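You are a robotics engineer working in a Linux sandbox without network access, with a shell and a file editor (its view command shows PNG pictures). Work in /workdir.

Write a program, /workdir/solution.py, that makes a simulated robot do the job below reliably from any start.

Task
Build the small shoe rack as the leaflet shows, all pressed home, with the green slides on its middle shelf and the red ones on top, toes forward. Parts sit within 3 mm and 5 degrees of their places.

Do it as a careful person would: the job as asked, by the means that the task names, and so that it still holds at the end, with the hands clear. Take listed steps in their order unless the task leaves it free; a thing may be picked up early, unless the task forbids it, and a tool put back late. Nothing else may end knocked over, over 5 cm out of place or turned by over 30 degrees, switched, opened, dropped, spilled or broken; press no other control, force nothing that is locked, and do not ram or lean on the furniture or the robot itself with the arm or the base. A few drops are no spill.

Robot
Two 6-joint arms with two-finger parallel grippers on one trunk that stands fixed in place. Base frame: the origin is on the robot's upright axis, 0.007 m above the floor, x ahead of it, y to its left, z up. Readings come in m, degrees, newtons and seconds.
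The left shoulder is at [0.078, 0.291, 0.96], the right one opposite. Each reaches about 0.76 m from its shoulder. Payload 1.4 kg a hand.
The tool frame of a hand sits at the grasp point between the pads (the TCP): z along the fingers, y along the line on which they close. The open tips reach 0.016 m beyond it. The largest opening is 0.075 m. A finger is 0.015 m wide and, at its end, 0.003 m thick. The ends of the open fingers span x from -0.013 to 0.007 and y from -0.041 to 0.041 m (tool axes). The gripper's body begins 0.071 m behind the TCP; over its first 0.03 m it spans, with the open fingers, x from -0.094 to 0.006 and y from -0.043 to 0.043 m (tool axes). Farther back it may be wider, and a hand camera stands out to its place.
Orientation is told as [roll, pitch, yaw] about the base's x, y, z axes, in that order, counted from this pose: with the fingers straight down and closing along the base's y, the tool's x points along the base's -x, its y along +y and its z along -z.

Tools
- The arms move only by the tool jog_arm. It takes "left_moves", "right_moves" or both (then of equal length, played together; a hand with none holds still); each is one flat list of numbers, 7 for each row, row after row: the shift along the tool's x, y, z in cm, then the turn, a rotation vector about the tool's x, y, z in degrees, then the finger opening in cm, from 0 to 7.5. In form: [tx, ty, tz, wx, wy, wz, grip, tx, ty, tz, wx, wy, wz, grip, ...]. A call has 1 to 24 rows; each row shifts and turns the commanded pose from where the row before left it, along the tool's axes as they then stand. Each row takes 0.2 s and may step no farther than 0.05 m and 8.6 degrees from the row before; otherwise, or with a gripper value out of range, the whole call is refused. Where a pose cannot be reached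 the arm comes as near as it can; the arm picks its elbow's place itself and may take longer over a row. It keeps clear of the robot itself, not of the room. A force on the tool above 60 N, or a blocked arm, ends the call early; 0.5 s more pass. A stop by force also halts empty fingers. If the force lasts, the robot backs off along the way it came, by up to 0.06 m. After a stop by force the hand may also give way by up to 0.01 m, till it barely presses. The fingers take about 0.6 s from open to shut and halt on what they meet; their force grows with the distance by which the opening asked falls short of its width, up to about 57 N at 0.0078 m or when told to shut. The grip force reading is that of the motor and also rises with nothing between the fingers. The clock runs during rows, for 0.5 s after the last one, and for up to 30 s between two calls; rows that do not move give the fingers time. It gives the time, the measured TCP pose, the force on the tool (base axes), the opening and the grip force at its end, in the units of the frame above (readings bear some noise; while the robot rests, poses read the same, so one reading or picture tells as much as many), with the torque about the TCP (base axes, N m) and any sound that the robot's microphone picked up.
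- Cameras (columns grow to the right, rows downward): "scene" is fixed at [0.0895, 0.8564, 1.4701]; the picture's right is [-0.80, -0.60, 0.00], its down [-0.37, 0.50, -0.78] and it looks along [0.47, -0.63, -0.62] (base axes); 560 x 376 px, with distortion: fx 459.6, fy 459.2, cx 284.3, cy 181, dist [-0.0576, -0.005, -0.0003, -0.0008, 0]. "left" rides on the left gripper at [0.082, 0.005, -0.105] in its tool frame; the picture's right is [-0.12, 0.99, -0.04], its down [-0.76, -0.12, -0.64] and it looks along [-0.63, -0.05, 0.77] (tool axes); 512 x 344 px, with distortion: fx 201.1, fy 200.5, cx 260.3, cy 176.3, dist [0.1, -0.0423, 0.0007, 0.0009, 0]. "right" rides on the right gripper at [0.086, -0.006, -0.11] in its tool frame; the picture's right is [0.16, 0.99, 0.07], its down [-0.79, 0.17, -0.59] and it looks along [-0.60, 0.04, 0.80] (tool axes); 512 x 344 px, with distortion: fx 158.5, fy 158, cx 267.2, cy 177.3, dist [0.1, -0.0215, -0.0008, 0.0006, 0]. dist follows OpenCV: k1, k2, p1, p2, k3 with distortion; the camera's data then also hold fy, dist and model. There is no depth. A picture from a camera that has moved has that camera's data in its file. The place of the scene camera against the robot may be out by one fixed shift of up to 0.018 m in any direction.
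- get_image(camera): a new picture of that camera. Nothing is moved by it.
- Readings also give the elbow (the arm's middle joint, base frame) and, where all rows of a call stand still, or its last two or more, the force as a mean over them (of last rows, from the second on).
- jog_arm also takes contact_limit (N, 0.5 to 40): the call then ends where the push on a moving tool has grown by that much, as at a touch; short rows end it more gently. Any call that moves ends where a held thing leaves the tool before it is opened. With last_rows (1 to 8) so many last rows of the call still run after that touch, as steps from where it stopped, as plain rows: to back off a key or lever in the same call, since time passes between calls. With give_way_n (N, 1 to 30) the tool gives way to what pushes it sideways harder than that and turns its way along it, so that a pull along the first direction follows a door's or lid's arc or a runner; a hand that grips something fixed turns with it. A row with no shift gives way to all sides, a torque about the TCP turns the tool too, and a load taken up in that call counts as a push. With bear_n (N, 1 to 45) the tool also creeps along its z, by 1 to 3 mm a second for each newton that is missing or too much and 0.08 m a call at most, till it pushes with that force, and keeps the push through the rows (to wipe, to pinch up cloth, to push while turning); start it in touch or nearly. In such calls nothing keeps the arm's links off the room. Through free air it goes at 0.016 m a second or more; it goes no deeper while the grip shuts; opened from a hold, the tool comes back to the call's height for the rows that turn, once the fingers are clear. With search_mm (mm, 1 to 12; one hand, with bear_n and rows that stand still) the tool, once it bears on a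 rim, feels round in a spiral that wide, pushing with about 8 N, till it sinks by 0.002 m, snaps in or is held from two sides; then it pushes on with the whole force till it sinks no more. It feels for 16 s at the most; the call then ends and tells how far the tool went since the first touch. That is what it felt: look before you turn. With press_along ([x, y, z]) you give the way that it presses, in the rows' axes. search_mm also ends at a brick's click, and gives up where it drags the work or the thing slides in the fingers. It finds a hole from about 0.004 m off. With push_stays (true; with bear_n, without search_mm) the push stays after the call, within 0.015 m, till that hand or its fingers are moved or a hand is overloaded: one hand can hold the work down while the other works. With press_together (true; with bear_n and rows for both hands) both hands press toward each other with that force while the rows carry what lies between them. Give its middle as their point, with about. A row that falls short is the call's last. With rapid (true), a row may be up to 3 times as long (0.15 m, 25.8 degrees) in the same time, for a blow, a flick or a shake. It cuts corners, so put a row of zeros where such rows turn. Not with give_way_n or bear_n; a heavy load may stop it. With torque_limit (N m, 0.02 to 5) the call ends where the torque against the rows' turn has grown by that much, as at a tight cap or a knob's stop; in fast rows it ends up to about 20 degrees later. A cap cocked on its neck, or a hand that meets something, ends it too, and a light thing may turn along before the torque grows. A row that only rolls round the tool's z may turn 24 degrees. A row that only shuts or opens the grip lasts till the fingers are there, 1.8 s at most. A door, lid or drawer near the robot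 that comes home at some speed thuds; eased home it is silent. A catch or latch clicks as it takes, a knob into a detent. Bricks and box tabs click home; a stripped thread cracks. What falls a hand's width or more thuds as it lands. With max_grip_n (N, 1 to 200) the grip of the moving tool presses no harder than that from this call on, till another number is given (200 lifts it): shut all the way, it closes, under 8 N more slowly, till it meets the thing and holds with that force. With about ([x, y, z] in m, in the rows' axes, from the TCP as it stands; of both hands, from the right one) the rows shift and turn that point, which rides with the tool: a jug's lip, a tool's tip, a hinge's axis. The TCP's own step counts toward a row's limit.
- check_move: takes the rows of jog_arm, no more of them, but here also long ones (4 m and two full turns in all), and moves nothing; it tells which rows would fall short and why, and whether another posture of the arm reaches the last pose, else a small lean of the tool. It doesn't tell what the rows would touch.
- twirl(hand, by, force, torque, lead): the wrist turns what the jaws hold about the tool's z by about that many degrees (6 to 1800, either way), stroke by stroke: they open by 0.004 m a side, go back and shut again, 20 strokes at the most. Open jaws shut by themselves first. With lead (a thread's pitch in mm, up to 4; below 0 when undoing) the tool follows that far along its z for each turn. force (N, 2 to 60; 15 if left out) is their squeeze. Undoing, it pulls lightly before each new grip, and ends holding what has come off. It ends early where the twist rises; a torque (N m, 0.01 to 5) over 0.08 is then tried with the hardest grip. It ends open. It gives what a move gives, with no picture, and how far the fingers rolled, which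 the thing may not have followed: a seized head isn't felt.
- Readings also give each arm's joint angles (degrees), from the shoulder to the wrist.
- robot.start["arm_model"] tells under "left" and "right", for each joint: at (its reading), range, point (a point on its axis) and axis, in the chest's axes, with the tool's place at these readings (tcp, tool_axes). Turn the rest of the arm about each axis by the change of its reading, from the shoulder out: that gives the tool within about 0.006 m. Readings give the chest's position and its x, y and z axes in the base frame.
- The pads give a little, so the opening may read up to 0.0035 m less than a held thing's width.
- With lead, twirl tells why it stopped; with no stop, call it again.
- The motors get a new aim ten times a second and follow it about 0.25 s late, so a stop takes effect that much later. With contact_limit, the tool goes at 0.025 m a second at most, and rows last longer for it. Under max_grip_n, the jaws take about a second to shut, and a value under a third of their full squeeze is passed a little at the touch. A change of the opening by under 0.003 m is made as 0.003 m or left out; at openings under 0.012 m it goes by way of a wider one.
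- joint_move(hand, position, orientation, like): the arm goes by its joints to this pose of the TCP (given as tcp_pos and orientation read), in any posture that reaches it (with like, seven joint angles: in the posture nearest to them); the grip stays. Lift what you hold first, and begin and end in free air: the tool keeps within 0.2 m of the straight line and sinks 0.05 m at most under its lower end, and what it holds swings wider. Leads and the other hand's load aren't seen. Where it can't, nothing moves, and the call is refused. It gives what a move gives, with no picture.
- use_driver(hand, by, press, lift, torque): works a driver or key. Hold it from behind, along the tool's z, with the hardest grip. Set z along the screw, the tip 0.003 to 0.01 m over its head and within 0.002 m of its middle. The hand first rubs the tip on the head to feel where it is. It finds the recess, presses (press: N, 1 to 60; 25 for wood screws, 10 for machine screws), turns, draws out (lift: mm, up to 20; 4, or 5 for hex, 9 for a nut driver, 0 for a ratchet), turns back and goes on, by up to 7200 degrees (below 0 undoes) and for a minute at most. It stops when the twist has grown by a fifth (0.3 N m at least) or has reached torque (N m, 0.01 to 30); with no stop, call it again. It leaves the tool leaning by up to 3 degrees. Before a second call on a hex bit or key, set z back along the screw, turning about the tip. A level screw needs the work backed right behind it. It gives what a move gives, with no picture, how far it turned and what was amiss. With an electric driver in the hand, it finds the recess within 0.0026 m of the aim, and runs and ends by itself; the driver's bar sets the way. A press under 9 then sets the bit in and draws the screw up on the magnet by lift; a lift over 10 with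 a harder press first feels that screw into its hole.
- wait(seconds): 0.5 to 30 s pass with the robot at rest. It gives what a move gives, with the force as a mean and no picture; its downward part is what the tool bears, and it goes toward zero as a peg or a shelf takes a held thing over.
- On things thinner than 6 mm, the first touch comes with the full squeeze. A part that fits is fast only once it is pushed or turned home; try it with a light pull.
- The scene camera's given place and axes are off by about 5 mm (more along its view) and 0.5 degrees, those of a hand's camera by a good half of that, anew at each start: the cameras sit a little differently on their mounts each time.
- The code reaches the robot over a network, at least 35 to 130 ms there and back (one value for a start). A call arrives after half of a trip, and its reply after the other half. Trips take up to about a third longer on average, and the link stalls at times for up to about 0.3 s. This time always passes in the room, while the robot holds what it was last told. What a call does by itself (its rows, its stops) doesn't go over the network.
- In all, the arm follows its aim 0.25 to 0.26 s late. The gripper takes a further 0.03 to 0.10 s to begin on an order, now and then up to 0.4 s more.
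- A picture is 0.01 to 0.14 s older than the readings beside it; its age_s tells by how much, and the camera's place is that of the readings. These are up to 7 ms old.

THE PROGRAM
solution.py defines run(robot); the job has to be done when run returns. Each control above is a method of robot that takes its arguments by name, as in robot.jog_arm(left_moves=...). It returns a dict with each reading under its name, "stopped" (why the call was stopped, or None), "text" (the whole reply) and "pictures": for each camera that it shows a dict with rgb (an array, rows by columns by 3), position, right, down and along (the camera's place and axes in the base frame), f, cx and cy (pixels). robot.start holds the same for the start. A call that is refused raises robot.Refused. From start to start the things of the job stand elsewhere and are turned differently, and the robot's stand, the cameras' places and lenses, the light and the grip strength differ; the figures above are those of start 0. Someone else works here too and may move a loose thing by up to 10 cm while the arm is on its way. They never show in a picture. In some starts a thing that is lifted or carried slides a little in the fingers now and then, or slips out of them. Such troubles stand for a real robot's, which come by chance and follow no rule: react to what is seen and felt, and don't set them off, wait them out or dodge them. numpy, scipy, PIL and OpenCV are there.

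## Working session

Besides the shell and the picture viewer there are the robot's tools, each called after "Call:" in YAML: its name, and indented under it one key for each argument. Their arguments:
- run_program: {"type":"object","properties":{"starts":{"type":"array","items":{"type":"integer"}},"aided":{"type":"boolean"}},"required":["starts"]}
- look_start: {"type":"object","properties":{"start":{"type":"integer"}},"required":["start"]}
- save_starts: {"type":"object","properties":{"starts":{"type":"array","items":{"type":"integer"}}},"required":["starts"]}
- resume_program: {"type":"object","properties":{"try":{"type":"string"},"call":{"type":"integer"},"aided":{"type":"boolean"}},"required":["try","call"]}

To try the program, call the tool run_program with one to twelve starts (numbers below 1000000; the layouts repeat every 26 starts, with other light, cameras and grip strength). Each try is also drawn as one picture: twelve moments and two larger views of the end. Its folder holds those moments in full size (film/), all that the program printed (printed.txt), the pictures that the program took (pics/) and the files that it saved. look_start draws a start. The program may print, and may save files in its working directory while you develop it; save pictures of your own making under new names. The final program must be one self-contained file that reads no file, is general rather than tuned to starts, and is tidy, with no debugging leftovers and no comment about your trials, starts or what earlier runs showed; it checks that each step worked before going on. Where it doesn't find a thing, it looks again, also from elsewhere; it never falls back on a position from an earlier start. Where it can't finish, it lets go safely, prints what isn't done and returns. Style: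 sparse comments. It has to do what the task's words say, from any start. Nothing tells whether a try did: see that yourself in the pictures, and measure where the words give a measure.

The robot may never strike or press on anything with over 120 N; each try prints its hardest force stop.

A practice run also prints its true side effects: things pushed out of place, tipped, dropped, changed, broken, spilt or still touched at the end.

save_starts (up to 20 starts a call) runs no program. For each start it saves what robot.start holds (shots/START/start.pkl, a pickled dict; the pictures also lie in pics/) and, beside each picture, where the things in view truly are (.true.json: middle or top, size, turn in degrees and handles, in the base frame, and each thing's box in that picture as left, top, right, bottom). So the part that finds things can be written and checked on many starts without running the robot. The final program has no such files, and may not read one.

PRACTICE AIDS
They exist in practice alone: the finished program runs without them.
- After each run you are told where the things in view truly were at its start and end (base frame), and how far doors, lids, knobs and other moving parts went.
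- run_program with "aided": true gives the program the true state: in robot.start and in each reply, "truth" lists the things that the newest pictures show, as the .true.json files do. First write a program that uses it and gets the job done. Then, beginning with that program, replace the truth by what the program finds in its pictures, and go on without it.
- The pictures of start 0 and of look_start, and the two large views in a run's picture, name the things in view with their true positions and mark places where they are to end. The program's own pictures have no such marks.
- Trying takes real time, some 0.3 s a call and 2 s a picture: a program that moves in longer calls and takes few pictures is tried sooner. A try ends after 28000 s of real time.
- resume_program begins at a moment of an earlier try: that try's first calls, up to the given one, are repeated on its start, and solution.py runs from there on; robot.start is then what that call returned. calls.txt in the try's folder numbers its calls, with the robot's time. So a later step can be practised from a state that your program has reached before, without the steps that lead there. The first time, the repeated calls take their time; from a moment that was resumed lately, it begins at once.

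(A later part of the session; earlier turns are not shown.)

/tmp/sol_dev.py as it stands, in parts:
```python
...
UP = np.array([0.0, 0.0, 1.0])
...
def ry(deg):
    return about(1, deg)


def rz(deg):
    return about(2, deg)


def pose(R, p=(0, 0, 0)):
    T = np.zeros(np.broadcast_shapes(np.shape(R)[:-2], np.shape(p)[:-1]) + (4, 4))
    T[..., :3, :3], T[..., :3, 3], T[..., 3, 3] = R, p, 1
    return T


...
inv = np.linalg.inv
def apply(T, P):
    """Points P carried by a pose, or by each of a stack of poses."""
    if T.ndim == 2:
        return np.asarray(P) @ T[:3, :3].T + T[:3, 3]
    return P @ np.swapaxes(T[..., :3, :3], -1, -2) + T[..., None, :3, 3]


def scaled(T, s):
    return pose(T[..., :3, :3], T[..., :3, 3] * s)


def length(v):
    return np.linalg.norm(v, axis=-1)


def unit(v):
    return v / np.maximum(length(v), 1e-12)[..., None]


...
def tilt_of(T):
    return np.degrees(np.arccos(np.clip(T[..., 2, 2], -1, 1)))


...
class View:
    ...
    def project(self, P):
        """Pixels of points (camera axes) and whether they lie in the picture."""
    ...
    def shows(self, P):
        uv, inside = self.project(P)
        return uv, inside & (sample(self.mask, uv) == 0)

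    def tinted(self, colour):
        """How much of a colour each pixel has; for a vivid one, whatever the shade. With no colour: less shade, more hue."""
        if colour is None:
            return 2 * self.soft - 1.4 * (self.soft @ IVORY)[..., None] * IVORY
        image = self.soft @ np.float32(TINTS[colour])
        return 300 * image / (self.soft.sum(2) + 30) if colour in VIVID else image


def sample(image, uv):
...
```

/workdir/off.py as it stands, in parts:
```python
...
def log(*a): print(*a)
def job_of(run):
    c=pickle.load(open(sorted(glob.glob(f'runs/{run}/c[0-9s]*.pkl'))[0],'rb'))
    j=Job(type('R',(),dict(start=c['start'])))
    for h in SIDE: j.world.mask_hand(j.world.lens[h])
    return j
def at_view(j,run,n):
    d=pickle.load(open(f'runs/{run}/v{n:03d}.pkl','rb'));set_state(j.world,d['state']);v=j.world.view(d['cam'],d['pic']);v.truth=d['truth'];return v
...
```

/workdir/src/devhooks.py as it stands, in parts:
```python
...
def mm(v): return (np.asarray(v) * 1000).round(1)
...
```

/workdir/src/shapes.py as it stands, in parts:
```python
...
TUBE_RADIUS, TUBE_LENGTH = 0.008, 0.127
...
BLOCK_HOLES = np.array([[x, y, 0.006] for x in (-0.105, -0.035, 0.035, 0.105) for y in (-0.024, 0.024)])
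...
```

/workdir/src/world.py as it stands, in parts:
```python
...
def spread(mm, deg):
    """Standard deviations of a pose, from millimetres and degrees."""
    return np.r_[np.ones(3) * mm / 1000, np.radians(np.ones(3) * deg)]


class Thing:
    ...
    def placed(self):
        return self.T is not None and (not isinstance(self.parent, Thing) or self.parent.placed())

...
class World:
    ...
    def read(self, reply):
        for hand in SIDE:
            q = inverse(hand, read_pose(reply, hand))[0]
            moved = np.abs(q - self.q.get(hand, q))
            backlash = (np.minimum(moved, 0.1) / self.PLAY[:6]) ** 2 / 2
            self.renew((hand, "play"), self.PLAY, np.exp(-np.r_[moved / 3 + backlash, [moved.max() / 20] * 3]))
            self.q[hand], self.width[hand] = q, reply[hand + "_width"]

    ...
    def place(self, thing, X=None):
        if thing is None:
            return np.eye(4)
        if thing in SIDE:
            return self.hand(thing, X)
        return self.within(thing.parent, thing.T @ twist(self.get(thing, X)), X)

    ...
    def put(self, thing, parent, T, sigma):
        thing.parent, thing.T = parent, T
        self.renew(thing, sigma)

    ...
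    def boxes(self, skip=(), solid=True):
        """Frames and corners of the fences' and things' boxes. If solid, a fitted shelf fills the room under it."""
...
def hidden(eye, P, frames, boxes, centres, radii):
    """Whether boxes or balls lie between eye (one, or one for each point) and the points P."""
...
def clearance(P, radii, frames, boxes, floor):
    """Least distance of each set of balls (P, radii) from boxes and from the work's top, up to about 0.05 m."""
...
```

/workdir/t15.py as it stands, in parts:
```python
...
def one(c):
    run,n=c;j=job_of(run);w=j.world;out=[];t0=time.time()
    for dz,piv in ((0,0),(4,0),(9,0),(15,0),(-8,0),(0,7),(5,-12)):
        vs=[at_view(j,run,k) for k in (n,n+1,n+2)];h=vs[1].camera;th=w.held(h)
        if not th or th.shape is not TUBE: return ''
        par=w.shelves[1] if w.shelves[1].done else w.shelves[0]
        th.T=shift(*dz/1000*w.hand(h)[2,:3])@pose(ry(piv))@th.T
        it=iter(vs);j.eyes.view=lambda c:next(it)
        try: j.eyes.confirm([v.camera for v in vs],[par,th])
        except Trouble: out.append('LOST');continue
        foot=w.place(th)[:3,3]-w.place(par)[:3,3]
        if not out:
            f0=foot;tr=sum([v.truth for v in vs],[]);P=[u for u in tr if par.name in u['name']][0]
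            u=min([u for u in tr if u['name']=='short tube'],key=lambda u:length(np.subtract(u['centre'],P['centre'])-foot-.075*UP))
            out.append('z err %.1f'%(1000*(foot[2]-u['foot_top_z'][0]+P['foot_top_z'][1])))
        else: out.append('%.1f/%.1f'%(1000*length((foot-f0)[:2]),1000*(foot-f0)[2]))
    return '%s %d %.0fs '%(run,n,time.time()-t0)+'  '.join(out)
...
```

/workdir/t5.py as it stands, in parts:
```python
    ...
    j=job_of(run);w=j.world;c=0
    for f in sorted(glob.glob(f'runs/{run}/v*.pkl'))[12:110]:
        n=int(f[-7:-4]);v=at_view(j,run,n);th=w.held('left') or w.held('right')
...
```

View /workdir/v/a.png

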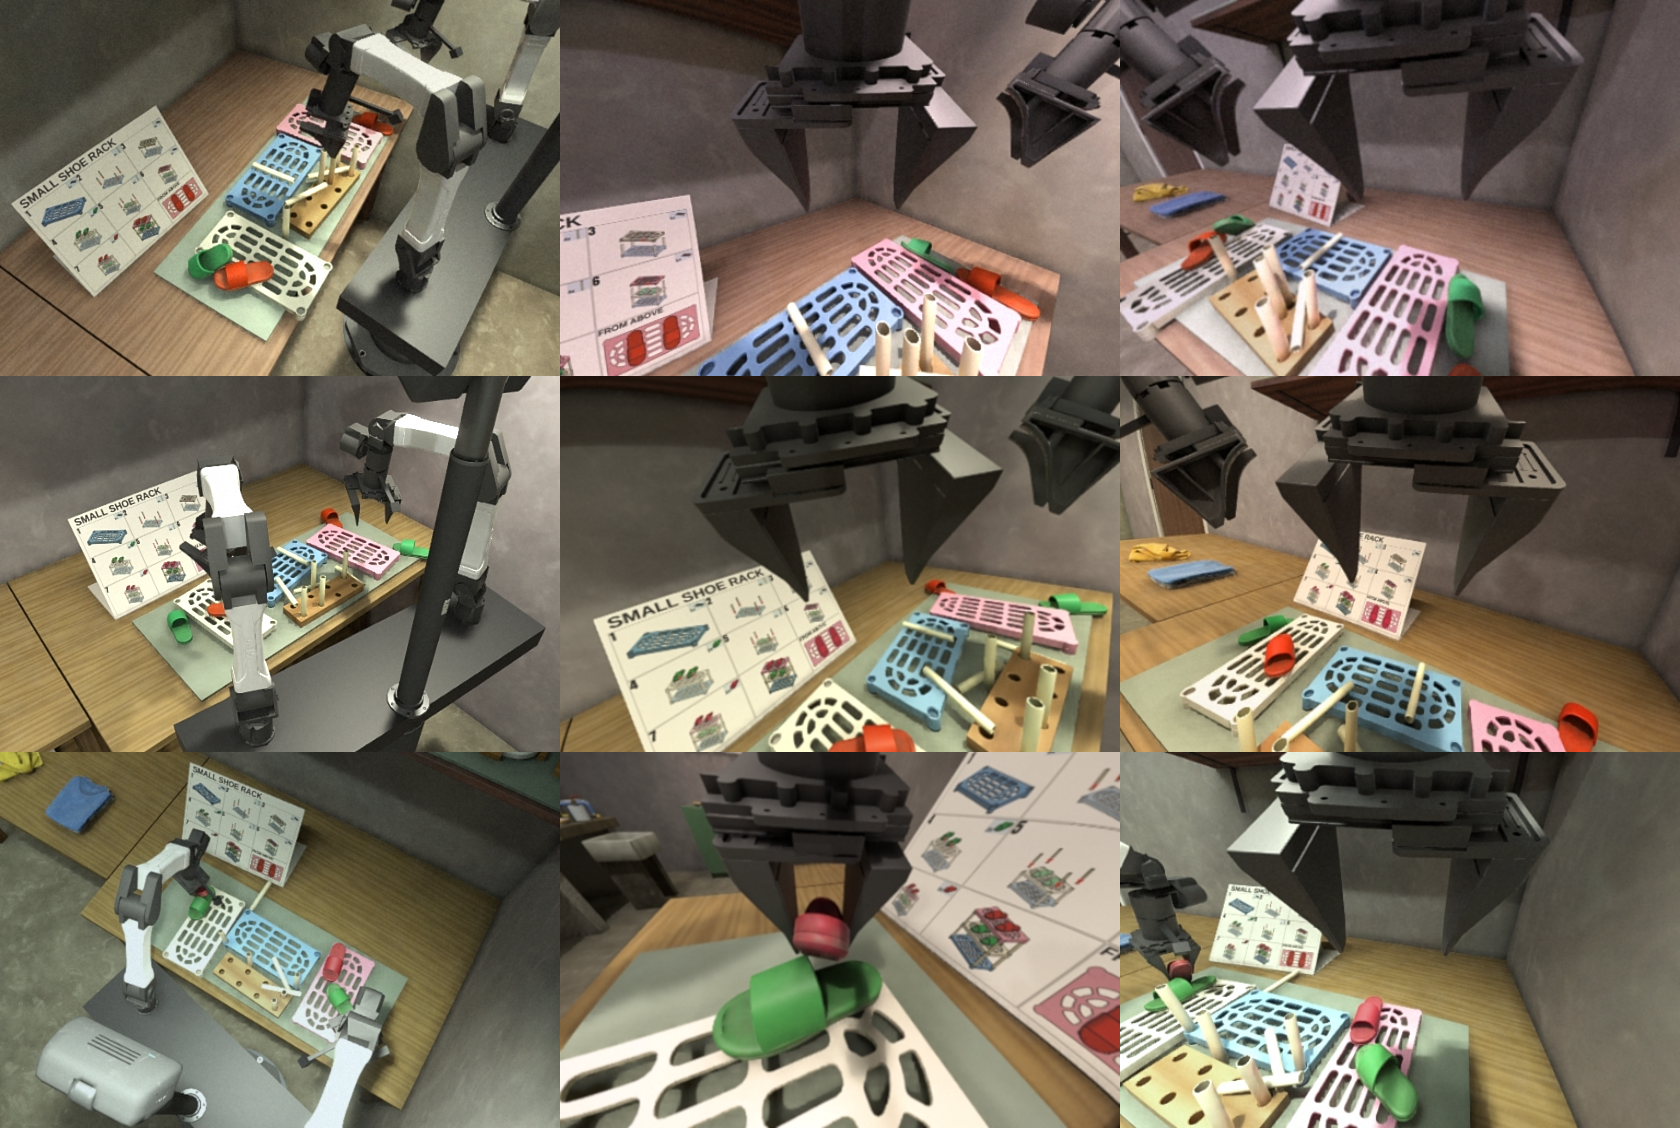

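```bash
cd /workdir && cat > src/hunt.py <<'E'


class TubeHunt:
    """Gathers pictures from several places and finds a fallen tube in them, however it lies. A guess is its two ends."""

    ALONG = np.linspace(0.04, 0.96, 8, dtype=np.float32)[:, None]

    def __init__(self, world):
        self.world, self.sights, self.ivory = world, [], {}

    def add(self, view):
        world, camera = self.world, self.world.camera(view.camera)
        loose = [tube for tube in world.tubes if tube.parent is None]
        self.sights.append((view, np.float32(inv(camera)), view.tinted(None), camera[:3, 3], world.screens(view.camera, loose)))
        for tube in set(world.tubes) - set(loose):
            P = apply(world.place(tube), self.ALONG * TUBE_LENGTH * world.size * UP)
            uv, shown = view.shows(apply(inv(camera), P))
            shown &= ~hidden(camera[:3, 3], P, *world.screens(view.camera, [tube]))
            self.ivory.setdefault(view.camera, []).extend(hue(sample(view.soft, uv[shown])))

    def points(self, ends):
        return ends[:, :1] + self.ALONG * (ends[:, 1:] - ends[:, :1])

    def merit(self, ends, careful):
        """How plainly the pictures show a bar of the tubes' width and colour between the ends."""
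        P, total, count = np.float32(self.points(ends)), 0, 0
        for view, T, image, eye, screens in (sight for sight in self.sights if self.ivory[sight[0].camera]):
            C = apply(T, P)
            across = unit(np.cross(C[:, :1], C[:, -1:])) * np.float32(TUBE_RADIUS * self.world.size)
            uv, shown = view.shows(C)
            aside = view.project(C + across)[0] - uv
            inner, outer = (sample(image, np.stack([uv - k * aside, uv + k * aside])) for k in (0.6, 1.4))
            edges = np.tanh(length(inner - outer) / (25 + length(inner[0] - inner[1])))
            alike = np.exp(-length(hue(sample(view.soft, uv)) - np.median(self.ivory[view.camera], 0)) ** 2)
            if careful:
                shown &= ~hidden(eye, P.reshape(-1, 3), *screens).reshape(shown.shape)
            total, count = total + shown * alike * np.sqrt(edges.prod(0)), count + shown
        return np.mean(total / (count + 1), -1)

    def guesses(self):
        """Tubes strewn round block and rack so that they touch something, and one in each hole of the block."""
        world, rng, n = self.world, self.world.rng, 40000
        long, radius = TUBE_LENGTH * world.size, TUBE_RADIUS * world.size
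        tilt = np.clip(rng.uniform(-10, 120, n), 0, 90)
        axes = (rz(rng.uniform(0, 360, n)) @ ry(tilt))[..., 2]
        feet = rng.normal((world.place(world.block) + world.place(world.shelves[0]))[:3, 3] / 2, 0.13, (n, 3))
        feet[:, 2] = rng.choice([world.floor] * 2 + [world.place(shelf)[2, 3] for shelf in world.shelves], n) + radius
        ends = np.stack([feet - radius * axes, feet + (long - radius) * axes], 1)
        room = clearance(self.points(ends), 0, *world.boxes([tube for tube in world.tubes if tube.parent is None], False), world.floor)
        holes = apply(world.place(world.block), BLOCK_HOLES * world.size)
        return np.vstack([ends[(room > 0.002) & (room < 0.013)], np.stack([holes, holes + long * UP], 1)])

    def best(self):
        """The likeliest pose and its merit."""
        rng, long = self.world.rng, TUBE_LENGTH * self.world.size
        ends = np.vstack([batch[np.argsort(-self.merit(batch, False))[:150]] for batch in (self.guesses() for _ in range(12))])
        for keep, step in ((150, 0.005), (100, 0.004), (60, 0.003), (30, 0.002), (15, 0.001)):
            ends = ends[np.argsort(-self.merit(ends, True))[:keep]]
            tries = ends[:, None] + step * (np.arange(60) > 0)[:, None, None] * (
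                rng.normal(size=(keep, 60, 2, 3)) + rng.normal(0, 3, (keep, 60, 1, 1)) * unit(np.diff(ends, axis=1))[:, None])
            tries = tries.mean(2, keepdims=True) + unit(np.diff(tries, axis=2)) * [[-long / 2], [long / 2]]
            ends = tries[np.arange(keep), self.merit(tries.reshape(-1, 2, 3), keep <= 30).reshape(keep, -1).argmax(1)]
        merits = self.merit(ends, True)
        foot, top = ends[merits.argmax()]
        return pose(Rotation.align_vectors([unit(top - foot)], [UP])[0].as_matrix(), foot), merits.max()


def hue(rgb):
    """Colours as logarithms, scaled so that one thing's vary by less than about 1."""
    return np.log(rgb + 5) @ np.float32([[8, 0, 0], [-8, -6, 1.2], [0, 6, 0]])
E
cat > t26.py <<'E'
exec(open('off.py').read());exec(open('src/hunt.py').read())
run=sys.argv[1];j=job_of(run);w=j.world;N=len(glob.glob(f'runs/{run}/v*.pkl'));H=TubeHunt(w);T={}
for n in range(N-17,N+1):
    v=at_view(j,run,n)
    for u in v.truth:
        if u['name']=='short tube': T[tuple(np.round(u['centre'],2))]=u['centre']
    if n<N-17+int(sys.argv[2]): H.add(v)
T=np.array(list(T.values()));print(len(T),{k:len(v) for k,v in H.ivory.items()})
for tube in [t for t in w.tubes if not t.placed()]+[None]:
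    t=time.time();P,m=H.best();c=apply(P,UP*TUBE_LENGTH*w.size/2);k=length(T-c).argmin()
    print('%.2f tilt %.0f'%(m,tilt_of(P)),c.round(3),k,mm(c-T[k]),'%.0fs'%(time.time()-t))
    if tube: w.put(tube,w.block,scaled(inv(w.place(w.block))@P,1/w.size),spread(1,1))
E
python t26.py 037_start3 9 > /tmp/a & python t26.py 037_start7 9; wait; cat /tmp/a
```

```text
Traceback (most recent call last):
Traceback (most recent call last):
  File "/workdir/t26.py", line 2, in <module>
    run=sys.argv[1];j=job_of(run);w=j.world;N=len(glob.glob(f'runs/{run}/v*.pkl'));H=TubeHunt(w);T={}
                      ~~~~~~^^^^^
  File "<string>", line 7, in job_of
IndexError: list index out of range
  File "/workdir/t26.py", line 2, in <module>
    run=sys.argv[1];j=job_of(run);w=j.world;N=len(glob.glob(f'runs/{run}/v*.pkl'));H=TubeHunt(w);T={}
                      ~~~~~~^^^^^
  File "<string>", line 7, in job_of
IndexError: list index out of range
```

```bash
cd /workdir && ls && wc -l src/*.py && cat build.py && cat x1.py
```

```text
build.py
dev.py
drop.py
ed.py
lg.sh
mock.py
mockall.sh
mv.py
off.py
old
pics
runs
sheet.py
shots
solution.py
src
start0
t1.py
t10.py
t11.py
t12.py
t13.py
t14.py
t15.py
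t16.py
t17.py
t18.py
t19.py
t2.py
t20.py
t21.py
t22.py
t23.py
t24.py
t25.py
t26.py
t3.py
t4.py
t5.py
t6.py
t7.py
t8.py
t9.py
tr.py
v
x1.py
x2.py
x3.py
   225 src/arms.py
   167 src/cam.py
   103 src/devhooks.py
   188 src/eyes.py
    70 src/hunt.py
   350 src/job.py
   197 src/kin.py
   233 src/plan.py
   183 src/shapes.py
   450 src/world.py
  2166 total
"""build.py [experiment.py [checkpoint.pkl]]"""
import sys,base64,zlib,pickle
s=''.join(open(f'/workdir/src/{m}.py').read() for m in 'kin shapes cam world arms eyes plan job'.split())
if len(sys.argv)>1:
    s+=open('/workdir/src/devhooks.py').read()+open(sys.argv[1]).read()
    if len(sys.argv)>2:
        b=open(sys.argv[2],'rb').read();s+='\nRESUME = %r\n'%base64.b64encode(zlib.compress(b));print('call',pickle.loads(b)['call'])
else:
    s=''.join(l for l in s.splitlines(True) if not l.lstrip().startswith('log('))
compile(s,'solution.py','exec');open('/workdir/solution.py','w').write(s)
FIRST, LAST = 0, 18
def run(robot):
    trace(Job, 'take', 'watch', 'release', 'hand_over', 'put_down', 'draw_back')
    olower = Job.lower
    def lower(j, *a):
        checkpoint(j, 's%d' % n); return olower(j, *a)
    Job.lower = lower; n = -1
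    try:
        job = dev_job(robot)
        for n, (name, f, a) in list(enumerate(job.steps()))[FIRST:LAST]:
            checkpoint(job, n); log('STEP', n, name); job.attempt(f, *a)
        checkpoint(job, LAST); job.let_go(); print('DONE')
    except Exception as e: log(traceback.format_exc()); print('FAILED at', n, repr(e)); job.let_go()
    print([l.split('TROUBLE')[1].strip()[:50] for l in open('log.txt') if 'TROUBLE' in l][:8])
    finish()
```

```bash
cd /workdir && cat src/job.py
```

```text
# ---------------------------------------------------------------- the job

PARKED = {"left": pose(tool_axes(40, 28), (0.22, 0.43, 1.05)), "right": pose(tool_axes(0, 28), (0.26, -0.31, 1.05))}
RAISED = {hand: pose(tool_axes(5 * side, 72), (0.3, 0.32 * side, 1.28)) for hand, side in SIDE.items()}
SPRING_BACK = 0.0008  # of a slide, towards its heel, when its strap is let go


class Landings:
    """Learns from missed landings how the arm drifts as it sinks, and where a hole that is known so roughly may yet be."""

    def __init__(self, rng, doubt):
        self.holes, self.odds = rng.normal(0, doubt, (300, 2)), np.ones(300)
        self.spot = self.aim = np.zeros(2)
        self.drifts = [np.zeros(2)]

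    def chance(self, spot):
        return np.exp(-(length(self.holes - spot[..., None, :]) / 0.0011) ** 2)

    def missed(self, start, end):
        self.drifts.append(np.clip(0.7 * (end - start), -0.002, 0.002))
        self.odds *= 1 - 0.85 * self.chance(start + self.drifts[-1])
        self.spot = self.holes[np.argmax(self.chance(self.holes) @ self.odds)]
        self.aim = self.spot - np.sum(self.drifts, 0) / (len(self.drifts) - 0.7)


class Job:
    def __init__(self, robot):
        self.world = World(robot.start)
        self.arms = Arms(robot, self.world)
        self.eyes = Eyes(robot, self.world, self.arms)
        self.planner = Planner(self.world)
        self.failures = 0

    def park(self, hand):
        carried = self.world.held(OTHER[hand])
        goal = (RAISED if carried and carried.shape is SHELF else PARKED)[hand]
        if gap(self.world.hand(hand), goal)[0] > 0.03:
            self.arms.opening[hand] = OPEN
            self.arms.travel(hand, goal)

    def watch(self, hand, things, spots):
        vantage = self.eyes.vantage(hand, things, spots)
        if vantage is not None:
            self.arms.opening[hand] = OPEN
            self.arms.travel(hand, vantage)

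    def take(self, hand, thing, grip):
        """Closes the hand on a thing."""
        world, arms = self.world, self.arms
        company = [world.block, thing] if thing.parent is world.block else [thing]
        cameras = [hand] + [other for other in SIDE if other == thing.parent] + ["scene"]
        planned = world.place(thing) @ grip.T
        arms.opening[hand] = grip.opening
        arms.travel(hand, arms.standoff(hand, planned, 0.05))
        for distance, stride in ((0.035, 0.015), (0, 0.008)):
            self.eyes.confirm(cameras, company)
            if gap(planned, world.place(thing) @ grip.T)[0] > 0.02:
                raise Trouble(f"the {thing.name} has moved")
            arms.opening[hand], T = self.planner.entry(hand, thing, grip)
            arms.glide(hand, backed(world.place(thing) @ T, distance), stride)
        self.eyes.look(cameras, company)
        log("grip miss", pd(inv(world.place(thing) @ T) @ world.hand(hand)), "nudge", mm(gap(T, grip.T)[0]), mm(arms.opening[hand]))
        if gap(world.place(thing) @ T, world.hand(hand))[0] > 0.002:
            arms.glide(hand, world.place(thing) @ T, 0.004)
        arms.grip(hand, 0, 25 if thing.shape is SLIDE else 200)
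        log("width", world.width[hand], grip.width)
        if not (0.5 if thing.shape is SLIDE else 0.75) * grip.width - 0.002 < world.width[hand] < 1.1 * grip.width + 0.002:
            world.attach(thing, None if thing.parent is world.block else thing.parent)
            raise Trouble(f"the fingers missed the {thing.name}")
        thing.girth = max(grip.width, world.width[hand])
        world.attach(thing, hand)
        world.loosen(thing, spread([0.5, 2 + 1000 * gap(T, grip.T)[0], 0.5], [2, 0.5, 2]), world.hand(hand))
        world.assume(lambda X: untwist(world.relative(thing, hand, X) @ grip.T)[:, 1::2], spread(0.4, 0.7)[1::2])

    def fetch(self, hand, thing, grip):
        self.park(OTHER[hand])
        self.take(hand, thing, grip)
        self.arms.back_off(hand, 0.04, UP)

    def carrying(self, hand, place):
        """The hand's pose at which what it holds has this place."""
        return place @ inv(self.world.relative(self.world.held(hand), hand))

    def carry(self, hand, place, height):
        """Takes what the hand holds to some height over a place; ends early, telling False, if it slides in the fingers."""
        world, thing = self.world, self.world.held(hand)
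        held = world.relative(thing, hand)

        def steady():
            self.eyes.look([hand, "scene"] if thing.shape is SHELF else [hand], [thing])
            log("slip", pd(world.relative(thing, hand) @ inv(held)))
            far, turn = gap(inv(held), inv(world.relative(thing, hand)))
            return far < 0.008 and turn < 5

        return self.arms.travel(hand, self.arms.standoff(hand, self.carrying(hand, place), height, UP), steady)

    def release(self, hand, parent=None):
        world, thing = self.world, self.world.held(hand)
        self.arms.relax(hand)
        if thing:
            world.attach(thing, parent)
            world.loosen(thing, spread(1.5, 1.5))
        self.arms.grip(hand, min((thing.girth if thing else world.width[hand]) + 0.015, OPEN))
        self.arms.back_off(hand, 0.04)

    def hand_over(self, giver, goal):
        thing = self.world.held(giver)
        place, grip = self.planner.meeting(giver, goal)
        if self.carry(giver, place, 0):
            self.take(OTHER[giver], thing, grip)
            self.release(giver)

    def put_down(self, hand, goal=None):
        place = self.planner.station(hand, goal)
        if self.carry(hand, place, 0.03):
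            self.arms.glide(hand, self.carrying(hand, place), 0.01)
            self.release(hand)

    def bring(self, things, parent, T):
        """Brings one of the things over pose T in the parent; tells the hand and the pose for the way round it is held."""
        world, planner = self.world, self.planner
        for _ in range(12):
            goal = world.within(parent, T)
            hand = next((hand for hand in SIDE if world.held(hand)), None)
            if hand is None:
                self.fetch(*planner.pick(things, goal))
                continue
            things = [world.held(hand)]
            self.park(OTHER[hand])
            way = planner.delivery(hand, goal)
            if way is None:
                (self.hand_over if things[0].shape is SHELF else self.put_down)(hand, goal)
            elif self.carry(hand, world.within(parent, T @ way), 0.035):
                return hand, T @ way
        raise Trouble(f"no grip suits the {things[0].name}")

    def miss(self, thing, parent, T, spots, X=None):
        """How far the thing's spots lie from where they would at pose T in the parent."""
        return apply(self.world.place(thing, X) - self.world.within(parent, T, X), spots * self.world.size)

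    def lower(self, hand, parent, T, spots, depth, play):
        """Sets what the hand holds down at pose T, where its spots go in by depth if they are no farther off than play."""
        world, arms, thing = self.world, self.arms, self.world.held(hand)
        T, landings = shift(z=depth) @ T, Landings(world.rng, 0.0014 if depth else 0)

        def goal(height):
            return self.carrying(hand, shift(*landings.aim, height) @ world.within(parent, T))

        def look():
            self.eyes.look([hand, OTHER[hand]], [parent, thing])
            miss = self.miss(thing, parent, T, spots)
            log("seen", *mm(miss), arms.force[hand], "aim", mm(landings.aim))
            return miss[:, :2], miss[:, 2]

        def arrived():
            if depth:
                return heights.max() < -depth * world.size / 2 and length(aside).max() < 0.0035
            borne = arms.force[hand][2] > free + 3
            return heights.mean() < (0.003 if borne else 0.001) and length(aside).max() < play + 0.0003

        for turn in range(4):
            if turn % 2 == 0:
                self.watch(OTHER[hand], [parent, thing], apply(world.within(parent, T), spots * world.size) + 0.01 * UP)
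            self.eyes.confirm([OTHER[hand], hand, "scene"], [parent, thing])
            arms.glide(hand, goal(0.014))
            for n in range(6):
                arms.approach(hand, goal(0.003 if n else 0.006), 0.008 * UP, n > 0)
                (aside, heights), free = look(), arms.force[hand][2]
                start, play = aside, play + 0.00005
                if length(aside - landings.aim).max() > play and heights.max() > -0.002:
                    continue
                for _ in range(3):
                    arms.sink(hand, heights.mean() + 0.001 + depth * (0.33 if heights.max() > -0.002 else 0.8))
                    aside, heights = look()
                    if arrived():
                        return
                    astray = length(aside - landings.spot).max() > (play if heights.max() > -0.002 else 0.0035)
                    if astray or arms.force[hand][2] > free + 7:
                        break
                landings.missed(start.mean(0), aside.mean(0))
                log("landed beside")
                if thing.shape is TUBE and arms.force[hand][2] > free + 2.5:
                    world.assume(lambda X: self.miss(thing, parent, T, spots, X)[..., 2], [0.0012])
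                if arms.force[hand][2] > free + 7:
                    break
            arms.glide(hand, shift(z=0.02 - heights.min()) @ world.hand(hand), 0.008)
        raise Trouble(f"the {thing.name} didn't get to its place")

    def push(self, thing, spots):
        """Presses a part home with the shut fingers, a hand on each spot."""
        world, arms = self.world, self.arms
        pushes = self.planner.pushes(thing, apply(world.place(thing), spots * world.size))
        for hand in SIDE:
            self.park(hand)
        for hand, T, _ in pushes:
            log("push", hand, 180 - tilt_of(T), _)
            arms.opening[hand] = 0
            arms.travel(hand, arms.standoff(hand, world.place(thing) @ T, 0.03, UP))
            self.eyes.confirm([hand, "scene"], [thing])
            arms.glide(hand, shift(z=0.014) @ world.place(thing) @ T)
            for again in (False, True, True):
                over = shift(z=0.005) @ world.place(thing) @ T
                if not again or gap(over, world.hand(hand))[0] > 0.002:
                    arms.approach(hand, over, 0.008 * UP, again)
                    self.eyes.look([hand], [thing])
            log("push miss", pd(inv(shift(z=0.005) @ world.place(thing) @ T) @ world.hand(hand)))
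            arms.sink(hand, (world.hand(hand) - world.place(thing) @ T)[2, 3])
        arms.press({hand: apply(world.hand(hand), contact) for hand, _, contact in pushes}, 19 if len(spots) > 1 else 24)
        world.stir(thing.root(), 1.5, 0.5)
        for hand, _, _ in pushes:
            arms.back_off(hand, 0.03, UP)

    def fit(self, things, parent, home, spots, tops):
        """Puts one of the things at pose home, where it enters at its spots, and presses on its tops till it snaps in."""
        world, arms = self.world, self.arms
        thing = next((thing for thing in things if thing.parent is parent), None)
        if thing is None:
            hand, T = self.bring(things, parent, home)
            thing, spots = world.held(hand), apply(inv(T) @ home, spots)
            self.lower(hand, parent, T, spots, SOCKET_DEPTH, 0.001 if thing.shape is TUBE else 0.0008)
            if thing.shape is TUBE:
                arms.press({hand: world.hand(hand)[:3, 3]}, 19)
                world.stir(parent.root(), 1.5, 0.5)
                if not arms.snaps:
                    self.eyes.confirm([OTHER[hand], hand], [parent, thing])
                    log("after pressing", mm(self.miss(thing, parent, T, spots)))
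                    if length(self.miss(thing, parent, T, spots) / [0.0025, 0.0025, 0.008]) > 1:
                        arms.back_off(hand, 0.03, UP)
                        raise Trouble("the tube isn't in its socket")
            world.put(thing, parent, home, spread([0.3, 0.3, 1.5], 0.3 if arms.snaps else 1))
            self.release(hand)
        if not arms.snaps:
            self.push(thing, tops)
        if not arms.snaps:
            raise Trouble(f"the {thing.name} didn't snap in")
        world.put(thing, parent, home, spread(0.3, 0.15))
        thing.done = True

    def set_tube(self, shelf, corner):
        tubes = [tube for tube in self.world.tubes if not tube.done]
        if self.world.relative(self.world.shelves[1], self.world.block)[0, 3] > 0:
            tubes.reverse()  # the block is emptied from the side where the next shelf lies
        self.fit(tubes, shelf, self.world.facing(shelf) @ shift(*corner - SOCKET_DEPTH * UP), 0 * UP[None], TUBE_LENGTH * UP[None])

    def set_shelf(self, shelf, below):
        self.fit([shelf], below, self.world.facing(below) @ shift(z=STOREY), CORNERS - SHELF_HEIGHT * UP, HUBS)

    def berth(self, shelf, side):
        """A slide's place on a shelf, with its toe towards the robot."""
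        return self.world.facing(shelf) @ pose(rz(-90), (side * SLIDE_AT, 0, 0))

    def lies_at(self, slide, shelf, home, play):
        self.eyes.confirm([*SIDE, "scene"], [shelf, slide])
        off = untwist(inv(home) @ self.world.relative(slide, shelf))
        log("slide off", pd(twist(off)))
        return length(off[:2]) < play and abs(off[2]) < 0.004 and length(off[3:]) < np.radians(3.5)

    def set_slide(self, colour, shelf, side):
        world, home = self.world, self.berth(shelf, side)
        slides = [slide for slide in world.slides if slide.colour == colour and not slide.done]
        hand = self.bring([slide for slide in slides if slide.parent is shelf] or slides, shelf, home)[0]
        slide = world.held(hand)
        self.lower(hand, shelf, home @ shift(SPRING_BACK), SLIDE_SPOTS, 0, 0.0011)
        self.release(hand, shelf)
        world.assume(lambda X: untwist(inv(home) @ world.relative(slide, shelf, X))[:, 2:5], spread(0.4, 0.5)[2:5])
        slide.done = self.lies_at(slide, shelf, home, 0.0019 + 0.00013 * self.failures)
        if not slide.done:
            raise Trouble(f"the {slide.name} lies off its place")

    def check_slide(self, colour, shelf, side):
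        """Sets a slide anew if it hasn't stayed in its place."""
        world, home = self.world, self.berth(shelf, side)
        for slide in world.slides:
            if slide.done and gap(home, world.relative(slide, shelf))[0] < SLIDE_AT:
                slide.done = False
                world.stir(slide, 1, 1)
                self.watch("left", [shelf, slide], apply(world.place(slide), SLIDE_SPOTS))
                slide.done = self.lies_at(slide, shelf, home, 0.0026)
                if slide.done:
                    return
        self.set_slide(colour, shelf, side)

    def steps(self):
        world, checks = self.world, []
        blue, cream, pink = world.shelves

        def reach(spot):
            return min(length(apply(world.place(blue) @ world.facing(blue), spot) - arm_base(hand)) for hand in SIDE)

        for below, above, colour in ((blue, cream, "green"), (cream, pink, "red")):
            for corner in sorted(CORNERS, key=lambda corner: (-corner[1], -reach(corner))):
                yield f"a tube on the {below.name}", self.set_tube, (below, corner)
            yield from checks
            yield f"the {above.name}", self.set_shelf, (above, below)
            sides = sorted((1, -1), key=lambda side: -reach([side * SLIDE_AT, 0, 0]))
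            for side in sides:
                yield f"a {colour} slide", self.set_slide, (colour, above, side)
            checks = [(f"the check of a {colour} slide", self.check_slide, (colour, above, side)) for side in sides]
        yield from checks

    def draw_back(self):
        """Takes the hands out into free air; one that is shut without a proper hold opens first."""
        world, arms = self.world, self.arms
        for hand in SIDE:
            thing = world.held(hand)
            if thing and world.width[hand] < 0.003:
                thing.parent = thing.T = None
            with contextlib.suppress(Trouble):
                if world.held(hand) or arms.opening[hand]:
                    arms.back_off(hand, 0, UP if thing else None)
                else:
                    self.release(hand)

    def attempt(self, step, *arguments):
        self.arms.snaps = 0
        for self.failures in range(7):
            try:
                return step(*arguments)
            except Trouble:
                log("TROUBLE", sys.exc_info()[1])
                self.draw_back()
                self.eyes.review()
        step(*arguments)

    def let_go(self):
        self.draw_back()
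        for hand in SIDE:
            for _ in range(3):
                with contextlib.suppress(Trouble):
                    if self.world.held(hand):
                        self.put_down(hand)
            with contextlib.suppress(Trouble):
                if not self.world.held(hand):
                    self.park(hand)


def run(robot):
    job, left = Job(robot), ["the whole rack"]
    try:
        job.eyes.survey()
        steps = list(job.steps())
        for n, (_, step, arguments) in enumerate(steps):
            left = [name for name, _, _ in steps[n:]]
            job.attempt(step, *arguments)
    except Trouble as trouble:
        print(f"Stopped because {trouble}. Not done: {', '.join(left)}.")
    finally:
        job.let_go()
```

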